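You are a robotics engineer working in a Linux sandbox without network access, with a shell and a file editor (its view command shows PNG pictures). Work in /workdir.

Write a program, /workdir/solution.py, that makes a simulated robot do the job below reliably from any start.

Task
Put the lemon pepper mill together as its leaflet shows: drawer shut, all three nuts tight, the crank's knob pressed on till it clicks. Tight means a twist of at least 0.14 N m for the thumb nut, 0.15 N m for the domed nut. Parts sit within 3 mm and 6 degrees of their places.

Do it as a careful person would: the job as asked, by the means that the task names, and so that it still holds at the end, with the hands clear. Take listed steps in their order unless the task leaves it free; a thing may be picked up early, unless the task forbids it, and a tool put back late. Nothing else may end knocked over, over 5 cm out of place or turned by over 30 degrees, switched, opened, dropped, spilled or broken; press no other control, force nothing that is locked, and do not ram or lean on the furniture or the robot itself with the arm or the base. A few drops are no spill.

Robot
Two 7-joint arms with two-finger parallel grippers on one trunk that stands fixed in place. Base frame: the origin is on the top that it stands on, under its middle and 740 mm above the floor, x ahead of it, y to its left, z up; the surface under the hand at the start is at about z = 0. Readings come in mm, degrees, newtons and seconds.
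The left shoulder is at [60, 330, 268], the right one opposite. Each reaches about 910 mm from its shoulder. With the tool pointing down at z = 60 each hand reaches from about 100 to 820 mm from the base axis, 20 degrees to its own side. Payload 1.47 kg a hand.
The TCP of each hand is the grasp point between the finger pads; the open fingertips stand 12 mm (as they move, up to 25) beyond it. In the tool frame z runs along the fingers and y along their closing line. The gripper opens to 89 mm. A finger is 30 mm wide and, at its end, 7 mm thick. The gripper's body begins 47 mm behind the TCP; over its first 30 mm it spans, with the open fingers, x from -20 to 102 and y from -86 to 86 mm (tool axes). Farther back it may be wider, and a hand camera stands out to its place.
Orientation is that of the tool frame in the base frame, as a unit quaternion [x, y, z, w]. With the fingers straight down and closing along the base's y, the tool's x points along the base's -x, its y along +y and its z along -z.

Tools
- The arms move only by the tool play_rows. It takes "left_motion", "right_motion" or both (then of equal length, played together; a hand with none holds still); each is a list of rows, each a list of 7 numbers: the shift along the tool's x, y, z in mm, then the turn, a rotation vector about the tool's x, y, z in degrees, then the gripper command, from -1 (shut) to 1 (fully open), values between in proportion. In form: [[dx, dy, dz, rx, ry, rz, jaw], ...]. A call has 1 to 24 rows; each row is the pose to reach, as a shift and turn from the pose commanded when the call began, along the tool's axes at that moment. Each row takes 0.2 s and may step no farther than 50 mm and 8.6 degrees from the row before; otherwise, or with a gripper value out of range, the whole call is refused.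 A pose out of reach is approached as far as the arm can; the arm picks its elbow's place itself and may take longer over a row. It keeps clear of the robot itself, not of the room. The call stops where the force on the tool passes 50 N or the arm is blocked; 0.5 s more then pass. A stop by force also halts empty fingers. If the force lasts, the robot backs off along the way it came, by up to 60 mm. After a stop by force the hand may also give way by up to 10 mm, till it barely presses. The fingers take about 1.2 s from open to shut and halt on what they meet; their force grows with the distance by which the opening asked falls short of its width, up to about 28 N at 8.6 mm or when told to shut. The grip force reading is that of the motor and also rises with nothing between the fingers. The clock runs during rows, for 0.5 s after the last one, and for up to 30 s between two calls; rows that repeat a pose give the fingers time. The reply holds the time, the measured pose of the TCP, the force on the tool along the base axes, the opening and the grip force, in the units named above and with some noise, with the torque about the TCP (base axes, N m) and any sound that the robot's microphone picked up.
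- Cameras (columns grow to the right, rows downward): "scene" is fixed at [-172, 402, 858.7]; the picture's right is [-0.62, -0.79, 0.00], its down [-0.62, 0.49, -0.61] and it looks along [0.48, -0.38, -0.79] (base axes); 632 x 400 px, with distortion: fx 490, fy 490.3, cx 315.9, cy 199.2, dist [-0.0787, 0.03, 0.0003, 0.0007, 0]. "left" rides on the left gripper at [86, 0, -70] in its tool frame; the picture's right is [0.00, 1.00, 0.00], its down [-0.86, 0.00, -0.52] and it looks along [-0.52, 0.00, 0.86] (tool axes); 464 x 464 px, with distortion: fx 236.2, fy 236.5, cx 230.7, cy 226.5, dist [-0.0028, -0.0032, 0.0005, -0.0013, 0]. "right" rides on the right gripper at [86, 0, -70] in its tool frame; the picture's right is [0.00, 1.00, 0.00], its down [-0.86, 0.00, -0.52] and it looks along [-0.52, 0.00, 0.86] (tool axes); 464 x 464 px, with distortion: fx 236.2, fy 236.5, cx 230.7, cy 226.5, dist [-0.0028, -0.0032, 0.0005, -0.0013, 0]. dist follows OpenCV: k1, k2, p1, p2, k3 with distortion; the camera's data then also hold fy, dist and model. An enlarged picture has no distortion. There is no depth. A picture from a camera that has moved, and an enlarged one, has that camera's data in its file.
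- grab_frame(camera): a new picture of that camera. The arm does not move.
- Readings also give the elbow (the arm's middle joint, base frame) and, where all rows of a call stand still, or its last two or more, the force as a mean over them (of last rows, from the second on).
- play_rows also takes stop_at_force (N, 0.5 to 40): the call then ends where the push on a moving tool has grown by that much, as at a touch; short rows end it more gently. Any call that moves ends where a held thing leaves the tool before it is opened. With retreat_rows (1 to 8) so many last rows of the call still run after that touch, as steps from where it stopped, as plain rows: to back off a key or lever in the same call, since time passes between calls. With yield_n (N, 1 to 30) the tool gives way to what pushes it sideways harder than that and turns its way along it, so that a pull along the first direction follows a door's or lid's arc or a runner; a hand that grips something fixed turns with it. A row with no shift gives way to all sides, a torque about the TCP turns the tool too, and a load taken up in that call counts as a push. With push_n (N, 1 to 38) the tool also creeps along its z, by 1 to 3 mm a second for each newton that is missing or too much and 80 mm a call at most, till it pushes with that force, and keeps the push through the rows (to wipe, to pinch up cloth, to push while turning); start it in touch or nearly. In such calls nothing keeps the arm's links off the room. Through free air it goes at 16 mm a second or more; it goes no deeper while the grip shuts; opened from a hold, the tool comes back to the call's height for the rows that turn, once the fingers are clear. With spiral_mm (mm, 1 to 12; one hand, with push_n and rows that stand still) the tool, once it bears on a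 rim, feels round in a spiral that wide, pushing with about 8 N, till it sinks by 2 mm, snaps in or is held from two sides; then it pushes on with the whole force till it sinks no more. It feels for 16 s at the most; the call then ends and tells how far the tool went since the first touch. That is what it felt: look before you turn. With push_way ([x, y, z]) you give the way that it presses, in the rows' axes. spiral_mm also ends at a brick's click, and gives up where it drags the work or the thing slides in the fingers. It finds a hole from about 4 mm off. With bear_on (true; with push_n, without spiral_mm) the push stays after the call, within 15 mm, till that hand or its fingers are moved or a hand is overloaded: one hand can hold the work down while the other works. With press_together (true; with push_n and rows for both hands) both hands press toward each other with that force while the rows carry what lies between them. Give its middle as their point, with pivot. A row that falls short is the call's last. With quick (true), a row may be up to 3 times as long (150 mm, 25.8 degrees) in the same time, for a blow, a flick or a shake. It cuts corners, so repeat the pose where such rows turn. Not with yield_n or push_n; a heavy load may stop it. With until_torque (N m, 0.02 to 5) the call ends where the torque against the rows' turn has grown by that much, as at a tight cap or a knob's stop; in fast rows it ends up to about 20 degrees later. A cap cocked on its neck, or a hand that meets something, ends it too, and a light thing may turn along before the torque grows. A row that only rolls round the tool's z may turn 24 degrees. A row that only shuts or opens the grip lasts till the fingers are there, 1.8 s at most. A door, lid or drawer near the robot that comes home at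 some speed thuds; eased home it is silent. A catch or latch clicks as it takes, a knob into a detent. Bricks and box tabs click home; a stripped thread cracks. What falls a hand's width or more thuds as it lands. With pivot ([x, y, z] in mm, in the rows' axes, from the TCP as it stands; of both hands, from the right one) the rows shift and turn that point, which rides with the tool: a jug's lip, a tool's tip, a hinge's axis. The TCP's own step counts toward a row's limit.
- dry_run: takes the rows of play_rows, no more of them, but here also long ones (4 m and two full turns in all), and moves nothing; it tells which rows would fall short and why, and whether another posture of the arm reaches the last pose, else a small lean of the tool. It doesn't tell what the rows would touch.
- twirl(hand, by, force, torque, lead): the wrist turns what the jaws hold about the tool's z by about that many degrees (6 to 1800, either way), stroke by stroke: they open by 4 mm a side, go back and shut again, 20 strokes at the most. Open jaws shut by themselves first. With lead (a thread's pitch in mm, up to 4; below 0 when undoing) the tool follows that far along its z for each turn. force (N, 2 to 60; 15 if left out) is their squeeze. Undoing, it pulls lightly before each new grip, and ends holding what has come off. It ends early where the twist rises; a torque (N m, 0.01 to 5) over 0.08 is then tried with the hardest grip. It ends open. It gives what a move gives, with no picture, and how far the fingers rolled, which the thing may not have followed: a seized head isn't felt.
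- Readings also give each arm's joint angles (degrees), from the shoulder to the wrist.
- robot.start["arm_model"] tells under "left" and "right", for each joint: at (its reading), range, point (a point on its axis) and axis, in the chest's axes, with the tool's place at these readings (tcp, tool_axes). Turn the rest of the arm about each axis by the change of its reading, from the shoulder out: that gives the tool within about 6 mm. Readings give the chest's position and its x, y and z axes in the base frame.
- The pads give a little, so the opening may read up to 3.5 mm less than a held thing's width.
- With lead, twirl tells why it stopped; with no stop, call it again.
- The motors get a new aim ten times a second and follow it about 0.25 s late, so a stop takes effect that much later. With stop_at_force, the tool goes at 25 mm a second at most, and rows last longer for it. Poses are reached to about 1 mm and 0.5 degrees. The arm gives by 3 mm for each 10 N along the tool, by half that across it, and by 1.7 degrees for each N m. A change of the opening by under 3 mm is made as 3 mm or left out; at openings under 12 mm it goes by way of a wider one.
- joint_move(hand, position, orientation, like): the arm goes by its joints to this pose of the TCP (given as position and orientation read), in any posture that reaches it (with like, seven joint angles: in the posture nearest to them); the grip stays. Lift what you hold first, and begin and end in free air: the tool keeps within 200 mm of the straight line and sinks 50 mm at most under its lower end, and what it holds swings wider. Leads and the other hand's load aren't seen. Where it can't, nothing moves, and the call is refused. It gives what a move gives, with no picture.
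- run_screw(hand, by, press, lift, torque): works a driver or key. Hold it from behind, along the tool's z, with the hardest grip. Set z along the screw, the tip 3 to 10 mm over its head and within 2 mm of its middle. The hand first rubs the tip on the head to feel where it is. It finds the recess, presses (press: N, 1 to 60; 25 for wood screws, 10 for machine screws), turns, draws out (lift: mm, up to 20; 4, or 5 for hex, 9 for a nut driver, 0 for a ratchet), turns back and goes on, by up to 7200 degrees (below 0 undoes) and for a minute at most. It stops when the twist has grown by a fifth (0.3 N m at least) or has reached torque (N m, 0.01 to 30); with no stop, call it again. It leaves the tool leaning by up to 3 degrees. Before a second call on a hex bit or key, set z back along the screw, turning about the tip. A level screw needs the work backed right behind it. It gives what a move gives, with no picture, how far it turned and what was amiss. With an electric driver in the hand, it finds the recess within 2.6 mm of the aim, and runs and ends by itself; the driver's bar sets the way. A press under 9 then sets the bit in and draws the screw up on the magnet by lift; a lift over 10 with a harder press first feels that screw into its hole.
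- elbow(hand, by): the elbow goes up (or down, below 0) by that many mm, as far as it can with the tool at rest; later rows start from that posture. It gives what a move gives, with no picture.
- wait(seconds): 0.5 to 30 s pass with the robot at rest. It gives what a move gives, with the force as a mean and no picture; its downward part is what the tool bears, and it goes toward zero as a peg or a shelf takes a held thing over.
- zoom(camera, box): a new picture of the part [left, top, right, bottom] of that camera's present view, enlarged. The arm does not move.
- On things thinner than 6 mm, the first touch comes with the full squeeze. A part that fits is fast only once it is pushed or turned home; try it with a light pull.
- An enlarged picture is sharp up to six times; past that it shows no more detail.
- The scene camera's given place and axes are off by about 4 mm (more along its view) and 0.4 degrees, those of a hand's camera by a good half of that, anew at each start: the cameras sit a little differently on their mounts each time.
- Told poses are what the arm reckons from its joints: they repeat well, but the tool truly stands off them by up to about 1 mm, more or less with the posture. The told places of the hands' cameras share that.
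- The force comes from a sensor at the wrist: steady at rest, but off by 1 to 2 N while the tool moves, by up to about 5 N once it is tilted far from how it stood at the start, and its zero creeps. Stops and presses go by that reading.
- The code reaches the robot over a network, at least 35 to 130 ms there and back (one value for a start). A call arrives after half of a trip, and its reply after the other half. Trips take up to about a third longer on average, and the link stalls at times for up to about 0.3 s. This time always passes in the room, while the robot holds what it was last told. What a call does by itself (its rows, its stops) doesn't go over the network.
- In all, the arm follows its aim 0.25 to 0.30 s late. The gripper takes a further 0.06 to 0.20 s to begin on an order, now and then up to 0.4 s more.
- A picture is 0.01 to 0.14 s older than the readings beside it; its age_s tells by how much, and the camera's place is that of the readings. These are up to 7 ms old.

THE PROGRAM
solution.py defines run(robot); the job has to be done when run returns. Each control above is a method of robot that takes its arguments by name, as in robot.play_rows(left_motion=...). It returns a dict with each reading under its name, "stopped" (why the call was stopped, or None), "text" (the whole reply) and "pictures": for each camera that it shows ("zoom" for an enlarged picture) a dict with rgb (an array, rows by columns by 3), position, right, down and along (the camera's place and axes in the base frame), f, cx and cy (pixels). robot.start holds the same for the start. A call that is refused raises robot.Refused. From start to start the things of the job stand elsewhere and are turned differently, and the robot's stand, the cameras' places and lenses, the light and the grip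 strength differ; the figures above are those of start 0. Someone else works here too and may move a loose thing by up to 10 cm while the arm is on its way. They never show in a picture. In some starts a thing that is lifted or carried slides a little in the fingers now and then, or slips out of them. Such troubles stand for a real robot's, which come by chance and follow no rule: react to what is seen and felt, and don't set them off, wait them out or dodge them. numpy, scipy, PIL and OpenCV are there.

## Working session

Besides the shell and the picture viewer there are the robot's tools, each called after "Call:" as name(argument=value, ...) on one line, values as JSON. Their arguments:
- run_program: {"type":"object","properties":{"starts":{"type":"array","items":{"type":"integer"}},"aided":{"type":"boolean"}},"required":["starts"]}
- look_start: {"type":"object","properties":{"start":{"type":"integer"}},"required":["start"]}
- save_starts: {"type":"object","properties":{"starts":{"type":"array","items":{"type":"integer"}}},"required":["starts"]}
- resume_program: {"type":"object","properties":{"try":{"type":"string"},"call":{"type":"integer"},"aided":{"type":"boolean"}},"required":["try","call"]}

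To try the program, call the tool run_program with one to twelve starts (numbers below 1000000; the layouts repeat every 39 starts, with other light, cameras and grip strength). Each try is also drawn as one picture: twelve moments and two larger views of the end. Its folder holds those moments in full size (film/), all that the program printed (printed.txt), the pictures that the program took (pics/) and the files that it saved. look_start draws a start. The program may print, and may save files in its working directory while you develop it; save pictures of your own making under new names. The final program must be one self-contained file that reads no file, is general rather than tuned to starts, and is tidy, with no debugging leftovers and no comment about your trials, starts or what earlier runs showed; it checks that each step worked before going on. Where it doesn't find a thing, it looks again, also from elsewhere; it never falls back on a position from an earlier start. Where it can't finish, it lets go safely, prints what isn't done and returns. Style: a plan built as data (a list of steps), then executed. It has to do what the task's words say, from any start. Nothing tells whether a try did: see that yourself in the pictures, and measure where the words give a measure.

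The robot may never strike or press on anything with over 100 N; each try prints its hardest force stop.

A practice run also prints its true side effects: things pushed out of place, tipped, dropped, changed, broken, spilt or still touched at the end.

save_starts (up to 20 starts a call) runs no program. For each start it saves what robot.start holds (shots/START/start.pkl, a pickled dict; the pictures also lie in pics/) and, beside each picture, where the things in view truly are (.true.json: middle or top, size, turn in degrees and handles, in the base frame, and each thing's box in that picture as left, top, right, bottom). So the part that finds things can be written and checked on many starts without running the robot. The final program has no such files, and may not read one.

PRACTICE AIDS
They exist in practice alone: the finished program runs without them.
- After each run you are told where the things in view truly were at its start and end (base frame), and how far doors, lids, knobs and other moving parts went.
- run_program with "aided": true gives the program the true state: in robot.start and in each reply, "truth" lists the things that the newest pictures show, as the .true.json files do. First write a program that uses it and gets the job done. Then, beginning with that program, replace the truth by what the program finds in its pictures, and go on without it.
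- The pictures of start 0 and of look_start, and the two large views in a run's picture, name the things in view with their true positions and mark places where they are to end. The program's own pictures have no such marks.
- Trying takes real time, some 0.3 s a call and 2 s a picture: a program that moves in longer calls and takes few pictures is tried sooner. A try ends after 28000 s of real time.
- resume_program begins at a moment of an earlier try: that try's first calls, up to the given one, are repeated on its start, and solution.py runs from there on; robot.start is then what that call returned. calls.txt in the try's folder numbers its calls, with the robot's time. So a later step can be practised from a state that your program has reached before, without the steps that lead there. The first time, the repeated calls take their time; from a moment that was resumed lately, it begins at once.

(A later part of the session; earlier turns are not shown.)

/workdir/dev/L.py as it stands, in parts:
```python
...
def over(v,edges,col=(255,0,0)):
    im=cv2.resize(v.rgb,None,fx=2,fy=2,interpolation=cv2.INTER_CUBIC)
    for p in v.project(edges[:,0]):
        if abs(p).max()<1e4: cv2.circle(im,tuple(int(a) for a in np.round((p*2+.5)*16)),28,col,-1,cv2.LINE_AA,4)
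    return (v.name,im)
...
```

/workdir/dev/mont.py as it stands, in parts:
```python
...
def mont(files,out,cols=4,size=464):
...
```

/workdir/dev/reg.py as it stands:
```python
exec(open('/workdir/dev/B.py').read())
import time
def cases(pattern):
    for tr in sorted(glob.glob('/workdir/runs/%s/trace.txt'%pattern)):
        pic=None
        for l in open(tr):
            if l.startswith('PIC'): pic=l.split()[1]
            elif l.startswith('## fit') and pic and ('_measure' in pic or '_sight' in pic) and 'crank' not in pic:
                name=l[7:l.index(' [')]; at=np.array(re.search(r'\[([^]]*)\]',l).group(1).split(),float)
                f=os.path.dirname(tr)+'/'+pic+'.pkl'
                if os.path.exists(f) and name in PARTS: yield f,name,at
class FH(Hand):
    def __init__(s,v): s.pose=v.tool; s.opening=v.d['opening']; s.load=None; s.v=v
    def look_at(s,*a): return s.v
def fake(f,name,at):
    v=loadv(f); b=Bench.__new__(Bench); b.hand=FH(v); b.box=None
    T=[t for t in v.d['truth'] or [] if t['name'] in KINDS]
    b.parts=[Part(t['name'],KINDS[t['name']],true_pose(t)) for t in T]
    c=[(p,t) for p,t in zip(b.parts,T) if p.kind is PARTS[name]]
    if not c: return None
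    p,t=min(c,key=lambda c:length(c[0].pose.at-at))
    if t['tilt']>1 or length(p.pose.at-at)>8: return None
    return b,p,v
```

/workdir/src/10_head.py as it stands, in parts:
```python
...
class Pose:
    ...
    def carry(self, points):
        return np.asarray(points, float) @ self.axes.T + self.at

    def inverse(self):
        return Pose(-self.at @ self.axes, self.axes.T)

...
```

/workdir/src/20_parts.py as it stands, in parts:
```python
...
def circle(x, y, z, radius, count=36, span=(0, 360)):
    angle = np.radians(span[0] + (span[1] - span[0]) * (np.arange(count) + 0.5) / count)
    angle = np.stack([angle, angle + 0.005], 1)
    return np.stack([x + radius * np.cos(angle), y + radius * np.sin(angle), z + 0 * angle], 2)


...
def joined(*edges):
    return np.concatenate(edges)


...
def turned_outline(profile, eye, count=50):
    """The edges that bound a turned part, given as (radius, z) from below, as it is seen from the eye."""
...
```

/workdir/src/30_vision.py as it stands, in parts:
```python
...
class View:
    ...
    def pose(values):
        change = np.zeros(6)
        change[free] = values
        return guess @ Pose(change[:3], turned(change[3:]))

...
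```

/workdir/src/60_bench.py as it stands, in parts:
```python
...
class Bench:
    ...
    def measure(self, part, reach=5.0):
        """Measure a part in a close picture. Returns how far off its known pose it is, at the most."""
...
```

View /workdir/dev/m.png

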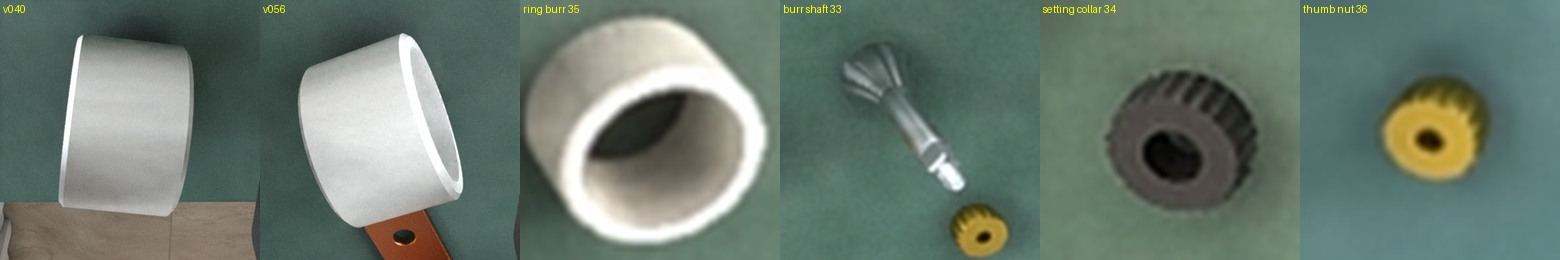

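View /workdir/dev/leaf.png

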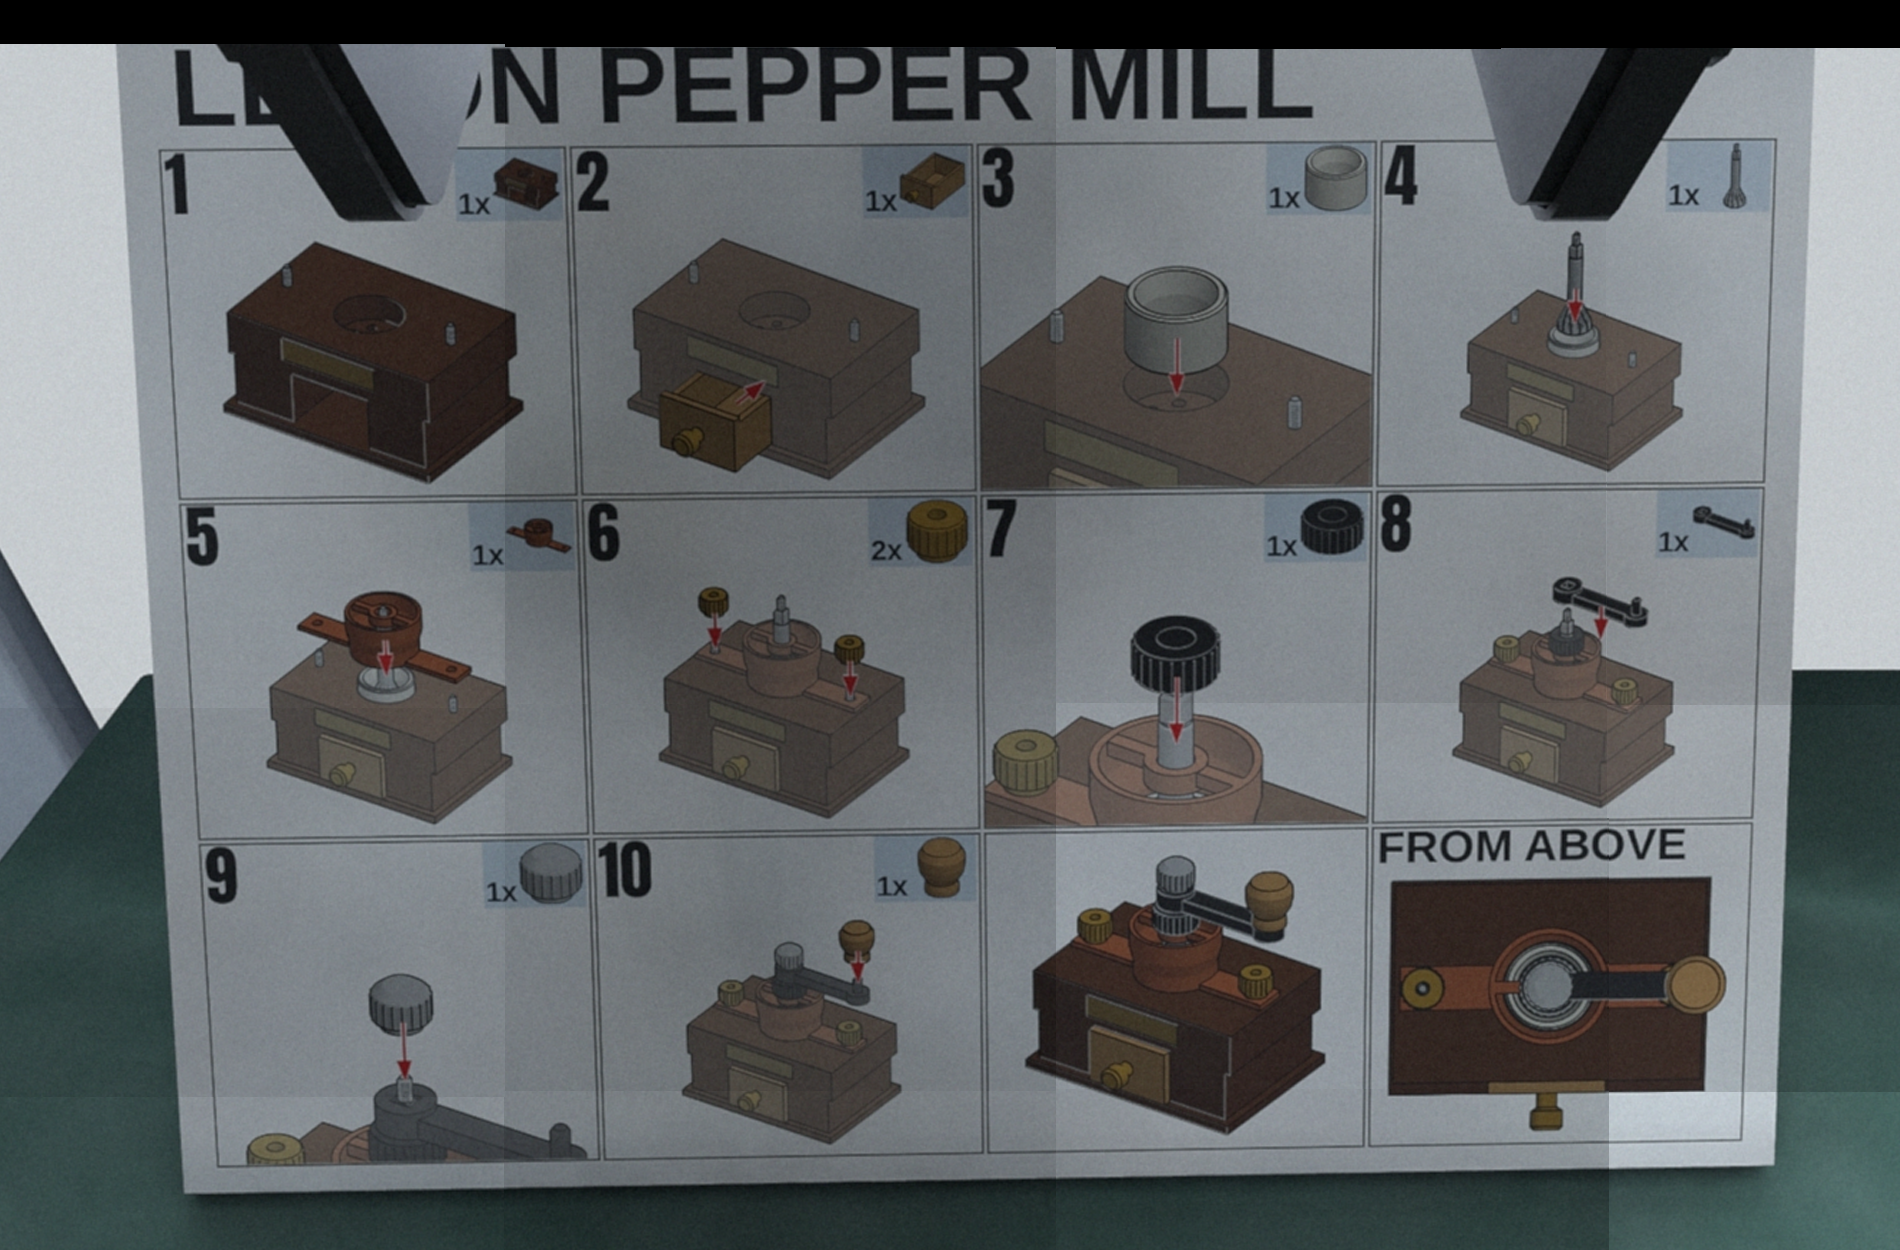

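```bash
cd /workdir && cat > dev/t33.py <<'E'
exec(open('/workdir/dev/reg.py').read())
C=list(cases('04*')); ims=[]
for name,n in (('ring burr',2),('shaft',3)):
    k=0
    for c in [c for c in C if c[1]==name and c[2][2]<1][::7]:
        r=fake(*c)
        if not r: continue
        b,p,v=r
        def note_fit(*a): pass
        b.measure(p); eye=p.pose.inverse().carry(v.camera.at)
        e=joined(circle(0,0,0,16),circle(0,0,14,16)) if name!='shaft' else turned_outline([(15,0),(15,5),(7.5,22),(6,23),(6,70),(4.5,70.5),(4.5,80),(3,80.5),(3,93)],eye)
        ims.append(over(v,p.pose.carry(e))); k+=1
        if k==n: break
mont(ims,'/workdir/dev/m.png',5,310)
E
python3 dev/t33.py; grep -h "fit crank" runs/03[2-9]*/trace.txt runs/04*/trace.txt | grep " 12[456]\.[0-9 ]*\] yaw" | sed -E 's/.*tilt ([0-9.]+) q ([0-9.]+) n ([0-9]+).*dyaw ([-0-9.]+) tilt ([0-9]+)/\1\/\5 q\2 n\3 dy\4;/' | tr '\n' ' '
```

```text
3.3/3 q0.86 n110 dy-0.2; 0.4/0 q0.92 n55 dy0.3; 0.2/0 q0.87 n62 dy0.3; 0.4/0 q0.84 n62 dy0.6; 0.3/0 q0.86 n63 dy0.2; 0.3/0 q0.86 n62 dy0.0; 0.5/0 q0.84 n59 dy0.6; 0.3/0 q0.82 n62 dy-0.1; 0.5/0 q0.85 n61 dy-0.3; 0.2/0 q0.84 n62 dy0.5; 0.3/0 q0.86 n62 dy-0.2; 0.4/0 q0.88 n62 dy-0.3; 0.4/0 q1.00 n58 dy-0.5; 1.8/3 q0.98 n31 dy-0.6; 0.5/1 q0.98 n33 dy-0.6; 13.1/46 q0.22 n110 dy-0.9; 0.0/46 q0.25 n75 dy-0.4; 3.9/4 q0.94 n110 dy-0.5; 7.2/7 q0.76 n110 dy-0.3; 7.2/7 q0.89 n110 dy-0.4; 3.1/3 q0.91 n110 dy-0.1; 4.3/4 q0.90 n110 dy-0.3; 5.6/6 q0.86 n110 dy0.1; 3.5/6 q0.27 n110 dy-10.4; 0.0/6 q0.20 n83 dy-10.8; 0.0/6 q0.22 n83 dy-10.9; 
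```

View /workdir/dev/m.png

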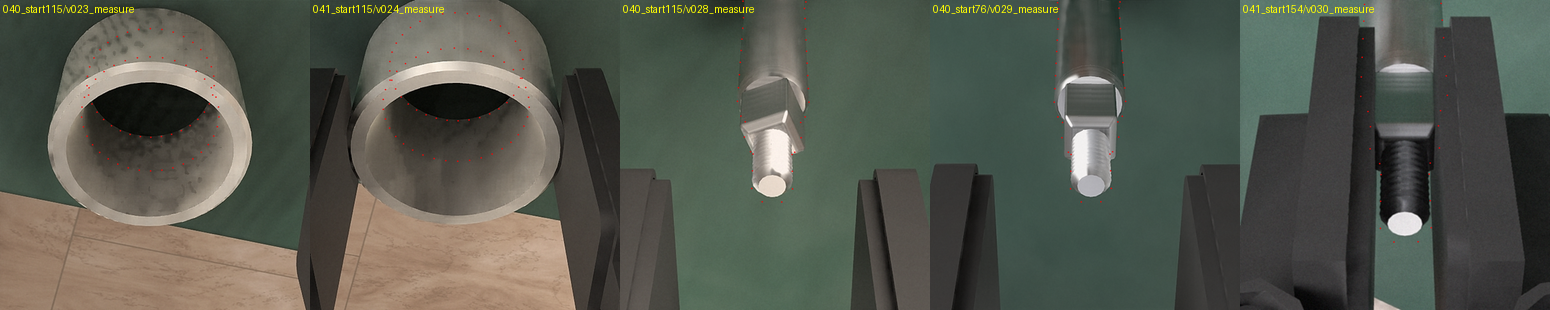

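```bash
cd /workdir && wc -l src/* && cat src/10_head.py src/20_parts.py
```

```text
  103 src/10_head.py
  185 src/20_parts.py
  150 src/30_vision.py
  129 src/40_find.py
  236 src/50_hand.py
  442 src/60_bench.py
  427 src/70_steps.py
   73 src/80_plan.py
   23 src/95_dev.py
   41 src/96_truth.py
 1809 total
"""Puts the lemon pepper mill together in the order of its leaflet.

The job is the list PLAN at the end of this file. Every part is found with the hand cameras,
measured from close by, set in its place by feel and checked before the next one is taken.
Lengths are in mm, angles in degrees, forces in N and torques in N m.
"""
from dataclasses import dataclass, replace
from functools import cache, partial
from itertools import product

import cv2
import numpy as np
from scipy.spatial.transform import Rotation


class Trouble(Exception):
    """Something did not work; the step may be tried again."""


class Surprise(Trouble):
    """Things are not where they were thought to be; the table has to be looked over again."""


# ---------------------------------------------------------------- geometry

UP = np.array([0.0, 0.0, 1.0])


def wrap(angle, period=360.0):
    return (angle + period / 2) % period - period / 2


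def length(vector):
    return float(np.linalg.norm(vector))


def bearing(vector):
    return float(np.degrees(np.arctan2(vector[1], vector[0])))


def heading(angle):
    return np.array([np.cos(np.radians(angle)), np.sin(np.radians(angle)), 0.0])


def turned(vector):
    """The matrix of a rotation vector."""
    return cv2.Rodrigues(np.radians(np.asarray(vector, float)))[0]


def turn_of(matrix):
    """The rotation vector of a matrix."""
    return Rotation.from_matrix(matrix).as_rotvec(degrees=True)


@dataclass(frozen=True, eq=False)
class Pose:
    at: np.ndarray
    axes: np.ndarray

    def __matmul__(self, other):
        return Pose(self.carry(other.at), self.axes @ other.axes)

    def carry(self, points):
        return np.asarray(points, float) @ self.axes.T + self.at

    def inverse(self):
        return Pose(-self.at @ self.axes, self.axes.T)

    def shifted(self, by):
        return Pose(self.at + by, self.axes)

    def raised(self, by):
        return self.shifted(by * UP)

    def at_height(self, z):
        return self.raised(z - self.at[2])

    def toward(self, other, share):
        turn = turn_of(self.axes.T @ other.axes)
        return Pose(self.at + share * (other.at - self.at), self.axes @ turned(share * turn))

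    @property
    def yaw(self):
        return wrap(bearing(self.axes[:, 1]) - 90)

    @property
    def dip(self):
        """How far the x axis points below the level."""
        return float(np.degrees(np.arcsin(np.clip(-self.axes[2, 0], -1, 1))))


def flat(x=0.0, y=0.0, z=0.0, yaw=0.0):
    """An upright pose."""
    return Pose(np.array([x, y, z], float), turned([0, 0, yaw]))


def pitched(angle):
    return Pose(np.zeros(3), turned([0, angle, 0]))


def pointing_down(x, y, z, yaw, lean=0.0):
    """A tool pose. At yaw 0 the camera is on the -x side; a positive lean lowers the camera."""
    return flat(x, y, z, yaw) @ pitched(180 - lean)


# ---------------------------------------------------------------- the parts
# An edge is an array of pairs of points: a sample, and a neighbour that gives its direction.

def circle(x, y, z, radius, count=36, span=(0, 360)):
    angle = np.radians(span[0] + (span[1] - span[0]) * (np.arange(count) + 0.5) / count)
    angle = np.stack([angle, angle + 0.005], 1)
    return np.stack([x + radius * np.cos(angle), y + radius * np.sin(angle), z + 0 * angle], 2)


def line(start, end, count=16):
    share = (np.arange(count) + 1) / (count + 1)
    share = np.stack([share, share + 0.002], 1)[..., None]
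    return np.array(start, float) * (1 - share) + np.array(end, float) * share


def rectangle(x0, x1, y0, y1, z, count=16):
    corners = [(x0, y0, z), (x1, y0, z), (x1, y1, z), (x0, y1, z)]
    return joined(*[line(corners[k - 1], corners[k], count) for k in range(4)])


def joined(*edges):
    return np.concatenate(edges)


def mirrored(edges, axis):
    """The edges together with their mirror image."""
    return joined(edges, edges * np.where(np.arange(3) == axis, -1, 1))


def unhidden(edges, eye, solid):
    """Those edges from which the way to the eye leads through no point for which solid(x, y, z) holds."""
    way = eye - edges[:, :1]
    sight = edges[:, :1] + np.arange(0, 100, 0.7)[:, None] * way / np.linalg.norm(way, axis=2, keepdims=True)
    return edges[~solid(*np.moveaxis(sight, -1, 0)).any(1)]


def turned_outline(profile, eye, count=50):
    """The edges that bound a turned part, given as (radius, z) from below, as it is seen from the eye."""
    radius, z = np.array(profile, float).T
    rise, inward = np.diff(z), -np.diff(radius)
    facing = (rise * radius[:-1] + inward * (z[:-1] - eye[2])) / (rise * length(eye[:2]) + 1e-9)
    graze = np.concatenate([[0], np.arccos(np.clip(facing, -1, 1)), [np.pi]])
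    path = np.stack([radius.repeat(2), graze.repeat(2)[1:-1], z.repeat(2)])
    run = np.append(0, np.hypot(np.diff(path[1]) * path[0, 1:], 0.7 * np.diff(path[2])).cumsum())
    spots = (np.arange(count)[:, None] + [0.5, 0.52]) * run[-1] / count
    out, angle, up = (np.interp(spots, run, column) for column in path)
    edges = mirrored(np.stack([out * np.cos(angle), out * np.sin(angle), up], 2), 1)
    edges = flat(yaw=bearing(eye)).carry(edges)
    sight = edges[:, :1] + np.linspace(-0.25, 0.25, 40)[:, None] * (eye - edges[:, :1])
    solid = np.interp(sight[..., 2], z, radius, 0, 0)
    return edges[(np.hypot(sight[..., 0], sight[..., 1]) > solid - 0.2).all(1)]


def block_outline(low, high, eye):
    """The edges that bound a block between two corners as it is seen from the eye."""
    corners, facing, edges = np.array([low, high], float), np.array([eye < low, eye > high]), []
    for axes, sides in product([(0, 1), (1, 2), (2, 0)], product((0, 1), repeat=2)):
        if facing[sides, axes].sum() == 1:
            ends = corners.copy()
            ends[:, axes] = corners[sides, axes]
            edges.append(line(*ends, int(length(ends[1] - ends[0]) / 4)))
    return joined(*edges)


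def drawer_outline(eye):
    """The edges of the drawer's tray, front and knob that are seen from the eye."""
    tray = joined(block_outline((-28.1, 0, 1), (28.1, 82.4, 34.9), eye), rectangle(-23.2, 23.2, 0, 78.3, 34.9))
    edges = [tray[tray[:, 0, 1] > 1], block_outline((-28.6, -5.9, 1), (28.6, -0.5, 39.3), eye)]
    if eye[1] < -50:
        edges.append(Pose(np.array([0, -25.2, 20]), turned([90, 0, 0])).carry(circle(0, 0, 0, 6, 16)))
    return unhidden(joined(*edges), eye,
                    lambda x, y, z: (abs(x) < 27.5) & (y > -5) & (y < 81.5) & (z < np.where(y < -1, 38, 33.5)))


def shaft_outline(eye):
    """The edges of the shaft's square and of its threaded end that are seen from the eye."""
    corners = mirrored(mirrored(line((4, 4, 70), (4, 4, 80), 6), 0), 1)
    edges = joined(rectangle(-4, 4, -4, 4, 70, 10), rectangle(-4, 4, -4, 4, 80, 10), corners, circle(0, 0, 92.6, 2, 20))
    edges = unhidden(edges, eye, lambda x, y, z: np.where(z < 81, np.maximum(abs(x), abs(y)) < 3.7,
                                                          (np.hypot(x, y) < 3.2) & (z < 92)))
    return joined(edges, flat(yaw=bearing(eye)).carry(mirrored(line((0, 3, 86), (0, 3, 91), 4), 1)))


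def discs_over(x0, x1, y0, y1, top, radius=14):
    """Discs (x, y, radius, top) that cover a rectangle."""
    inset = 0.8 * radius
    xs, ys = (np.linspace(a + inset, b - inset, int((b - a) / (1.2 * radius))) for a, b in ((x0, x1), (y0, y1)))
    return [(x, y, radius, top) for x in xs for y in ys]


@dataclass(frozen=True)
class Hold:
    """A way to take a part: where, with which tool yaws, how wide it is there, how low the fingertips go."""
    at: tuple
    yaws: tuple
    width: float
    tips: float
    spare: float = 16.0


@dataclass(frozen=True, eq=False)
class Kind:
    """The looks and the shape of a part, in a frame that stands on its underside."""
    name: str
    tone: tuple                    # brightness, redness and blueness against the table
    edges: np.ndarray
    discs: list                    # upright cylinders (x, y, radius, top) that cover it
    hold: Hold                     # the hold in which it is fitted
    other_holds: tuple = ()        # more holds for moving it about
    symmetry: float = 0.0          # the turn after which it is the same again; 0 for round parts
    aspect: object = None          # gives the edges for an eye, where they depend on that

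    def edges_from(self, eye):
        return self.aspect(eye) if self.aspect else self.edges

    @property
    def height(self):
        return max(disc[3] for disc in self.discs)

    def discs_at(self, pose):
        discs = np.array(self.discs, float)
        tops = pose.carry(discs[:, [0, 1, 3]])
        return np.column_stack([tops[:, :2], discs[:, 2], tops[:, 2]])

    @cache
    def contour(self, gap=0.0, z=0.0):
        """Points all round the part, a gap away from it."""
        discs = np.array(self.discs, float)
        points = joined(*[circle(x, y, z, abs(radius + gap), 16) for x, y, radius, _ in discs])[:, 0]
        return points[(np.linalg.norm(points[:, None, :2] - discs[:, :2], axis=2) - discs[:, 2]).min(1) > gap - 1]


ANY_YAW = tuple(range(0, 360, 15))

BOX = Kind(
    "mill box", (0.0, 0.55, -0.15),
    joined(rectangle(-76, 76, -48, 52, 74, 24), circle(0, 0, 74, 22.5, 40)),
    discs_over(-78, 78, -54, 54, 74) + [(-62, 0, 4, 88), (62, 0, 4, 88)],
    Hold((0, 36), (0, 180), 35, 60, 9), symmetry=360)
DRAWER = Kind(
    "drawer", (0.45, 0.41, -0.21),
    joined(mirrored(line((23.3, 2, 34.4), (23.3, 77, 34.4)), 0), mirrored(line((28.3, 2, 34.4), (28.3, 77, 34.4)), 0),
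           line((-22, 79, 34.4), (22, 79, 34.4)), line((-22, -0.3, 38.5), (22, -0.3, 38.5)),
           line((-22, -6, 38.5), (22, -6, 38.5)), mirrored(line((8, -17, 20), (8, -25, 20), 8), 0)),
    discs_over(-29, 29, -6, 84, 39) + [(0, -17, 11, 28)],
    Hold((0, 19), (90, 270), 56.5, 8),
    (Hold((0, 42), (90, 270), 56.5, 8), Hold((0, 64), (90, 270), 56.5, 8), Hold((0, 81.5), (0, 180), 5, 18),
     Hold((25.8, 42), (90, 270), 5, 18), Hold((-25.8, 42), (90, 270), 5, 18)), 360, drawer_outline)
RING = Kind(
    "ring burr", (0.7, 0.22, 0.06), joined(circle(0, 0, 28, 17.95), circle(0, 0, 27, 22)), [(0, 0, 22, 28)],
    Hold((0, 0), ANY_YAW, 44, 18.5), (Hold((0, 0), ANY_YAW, 44, 6),))
SHAFT = Kind(
    "burr shaft", (0.2, 0.17, 0.06),
    joined(circle(0, 0, 92.6, 2, 24), rectangle(-4, 4, -4, 4, 80, 8), circle(0, 0, 70, 5.5, 16)),
    [(0, 0, 15, 22), (0, 0, 8, 93)],
    Hold((0, 0), (0, 90, 180, 270), 8, 71.5), (Hold((0, 0), ANY_YAW, 12, 40, 20),), 90, shaft_outline)
HOPPER = Kind(
    "hopper", (-0.1, 0.68, -0.31),
    joined(circle(0, 0, 36, 29.55), circle(0, 0, 36, 26.35), circle(0, 0, 36, 11.1, 16), circle(0, 0, 36, 6.4, 16),
           mirrored(joined(mirrored(line((42, 11, 4), (72, 11, 4), 10), 1), line((73, -10, 4), (73, 10, 4), 6),
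                           circle(62, 0, 4, 3.8, 10)), 0)),
    [(0, 0, 30, 36)] + [(x, 0, 14, 4) for x in (-64, -50, -36, 36, 50, 64)],
    Hold((0, 0), (0, 180, 30, 150, 210, 330), 59, 21), (Hold((0, 0), ANY_YAW, 59, 16),), 180)
THUMB_NUT = Kind(
    "thumb nut", (0.0, 0.44, -0.76), joined(circle(0, 0, 16, 10.03), circle(0, 0, 16, 3.3, 20)), [(0, 0, 11, 16)],
    Hold((0, 0), ANY_YAW, 22, 6), (Hold((0, 0), ANY_YAW, 22, 2),))
COLLAR = Kind(
    "setting collar", (-0.43, 0.21, 0.11), joined(circle(0, 0, 14, 14.05), circle(0, 0, 14, 6.5, 28)), [(0, 0, 15, 14)],
    Hold((0, 0), ANY_YAW, 30, 3))
CRANK = Kind(
    "crank", (-0.25, 0.22, 0.12),
    joined(circle(0, 0, 12, 12, 30, (40, 320)), rectangle(-4.4, 4.4, -4.4, 4.4, 12, 6),
           mirrored(line((14, 6.9, 8.2), (62, 6.9, 8.2)), 1), circle(72, 0, 9, 10, 24, (-130, 130))),
    [(0, 0, 12, 12), (18, 0, 9, 9), (30, 0, 9, 9), (42, 0, 9, 9), (54, 0, 9, 9), (72, 0, 10, 23)],
    Hold((30, 0), (0, 180), 14, 2), (Hold((42, 0), (0, 180), 14, 2),), 360)
DOMED_NUT = Kind(
    "domed nut", (0.5, 0.22, 0.1), joined(circle(0, 0, 17, 9), circle(0, 0, 20, 3, 20)), [(0, 0, 12, 20)],
    Hold((0, 0), ANY_YAW, 24, 3),
    aspect=partial(turned_outline, [(8.5, 0), (11.45, 3.4), (11.55, 15), (9.5, 17.3), (5, 19.3)]))
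KNOB = Kind(
    "crank knob", (0.35, 0.44, -0.26), joined(circle(0, 0, 27, 14), circle(0, 0, 34, 5, 20)), [(0, 0, 15, 34)],
    Hold((0, 0), ANY_YAW, 30, 10),
    aspect=partial(turned_outline, [(11, 0), (11, 4), (9.5, 7.2), (13.8, 14.6), (15, 20.3), (15, 27.2), (12, 32.2), (5, 34.4)]))
```

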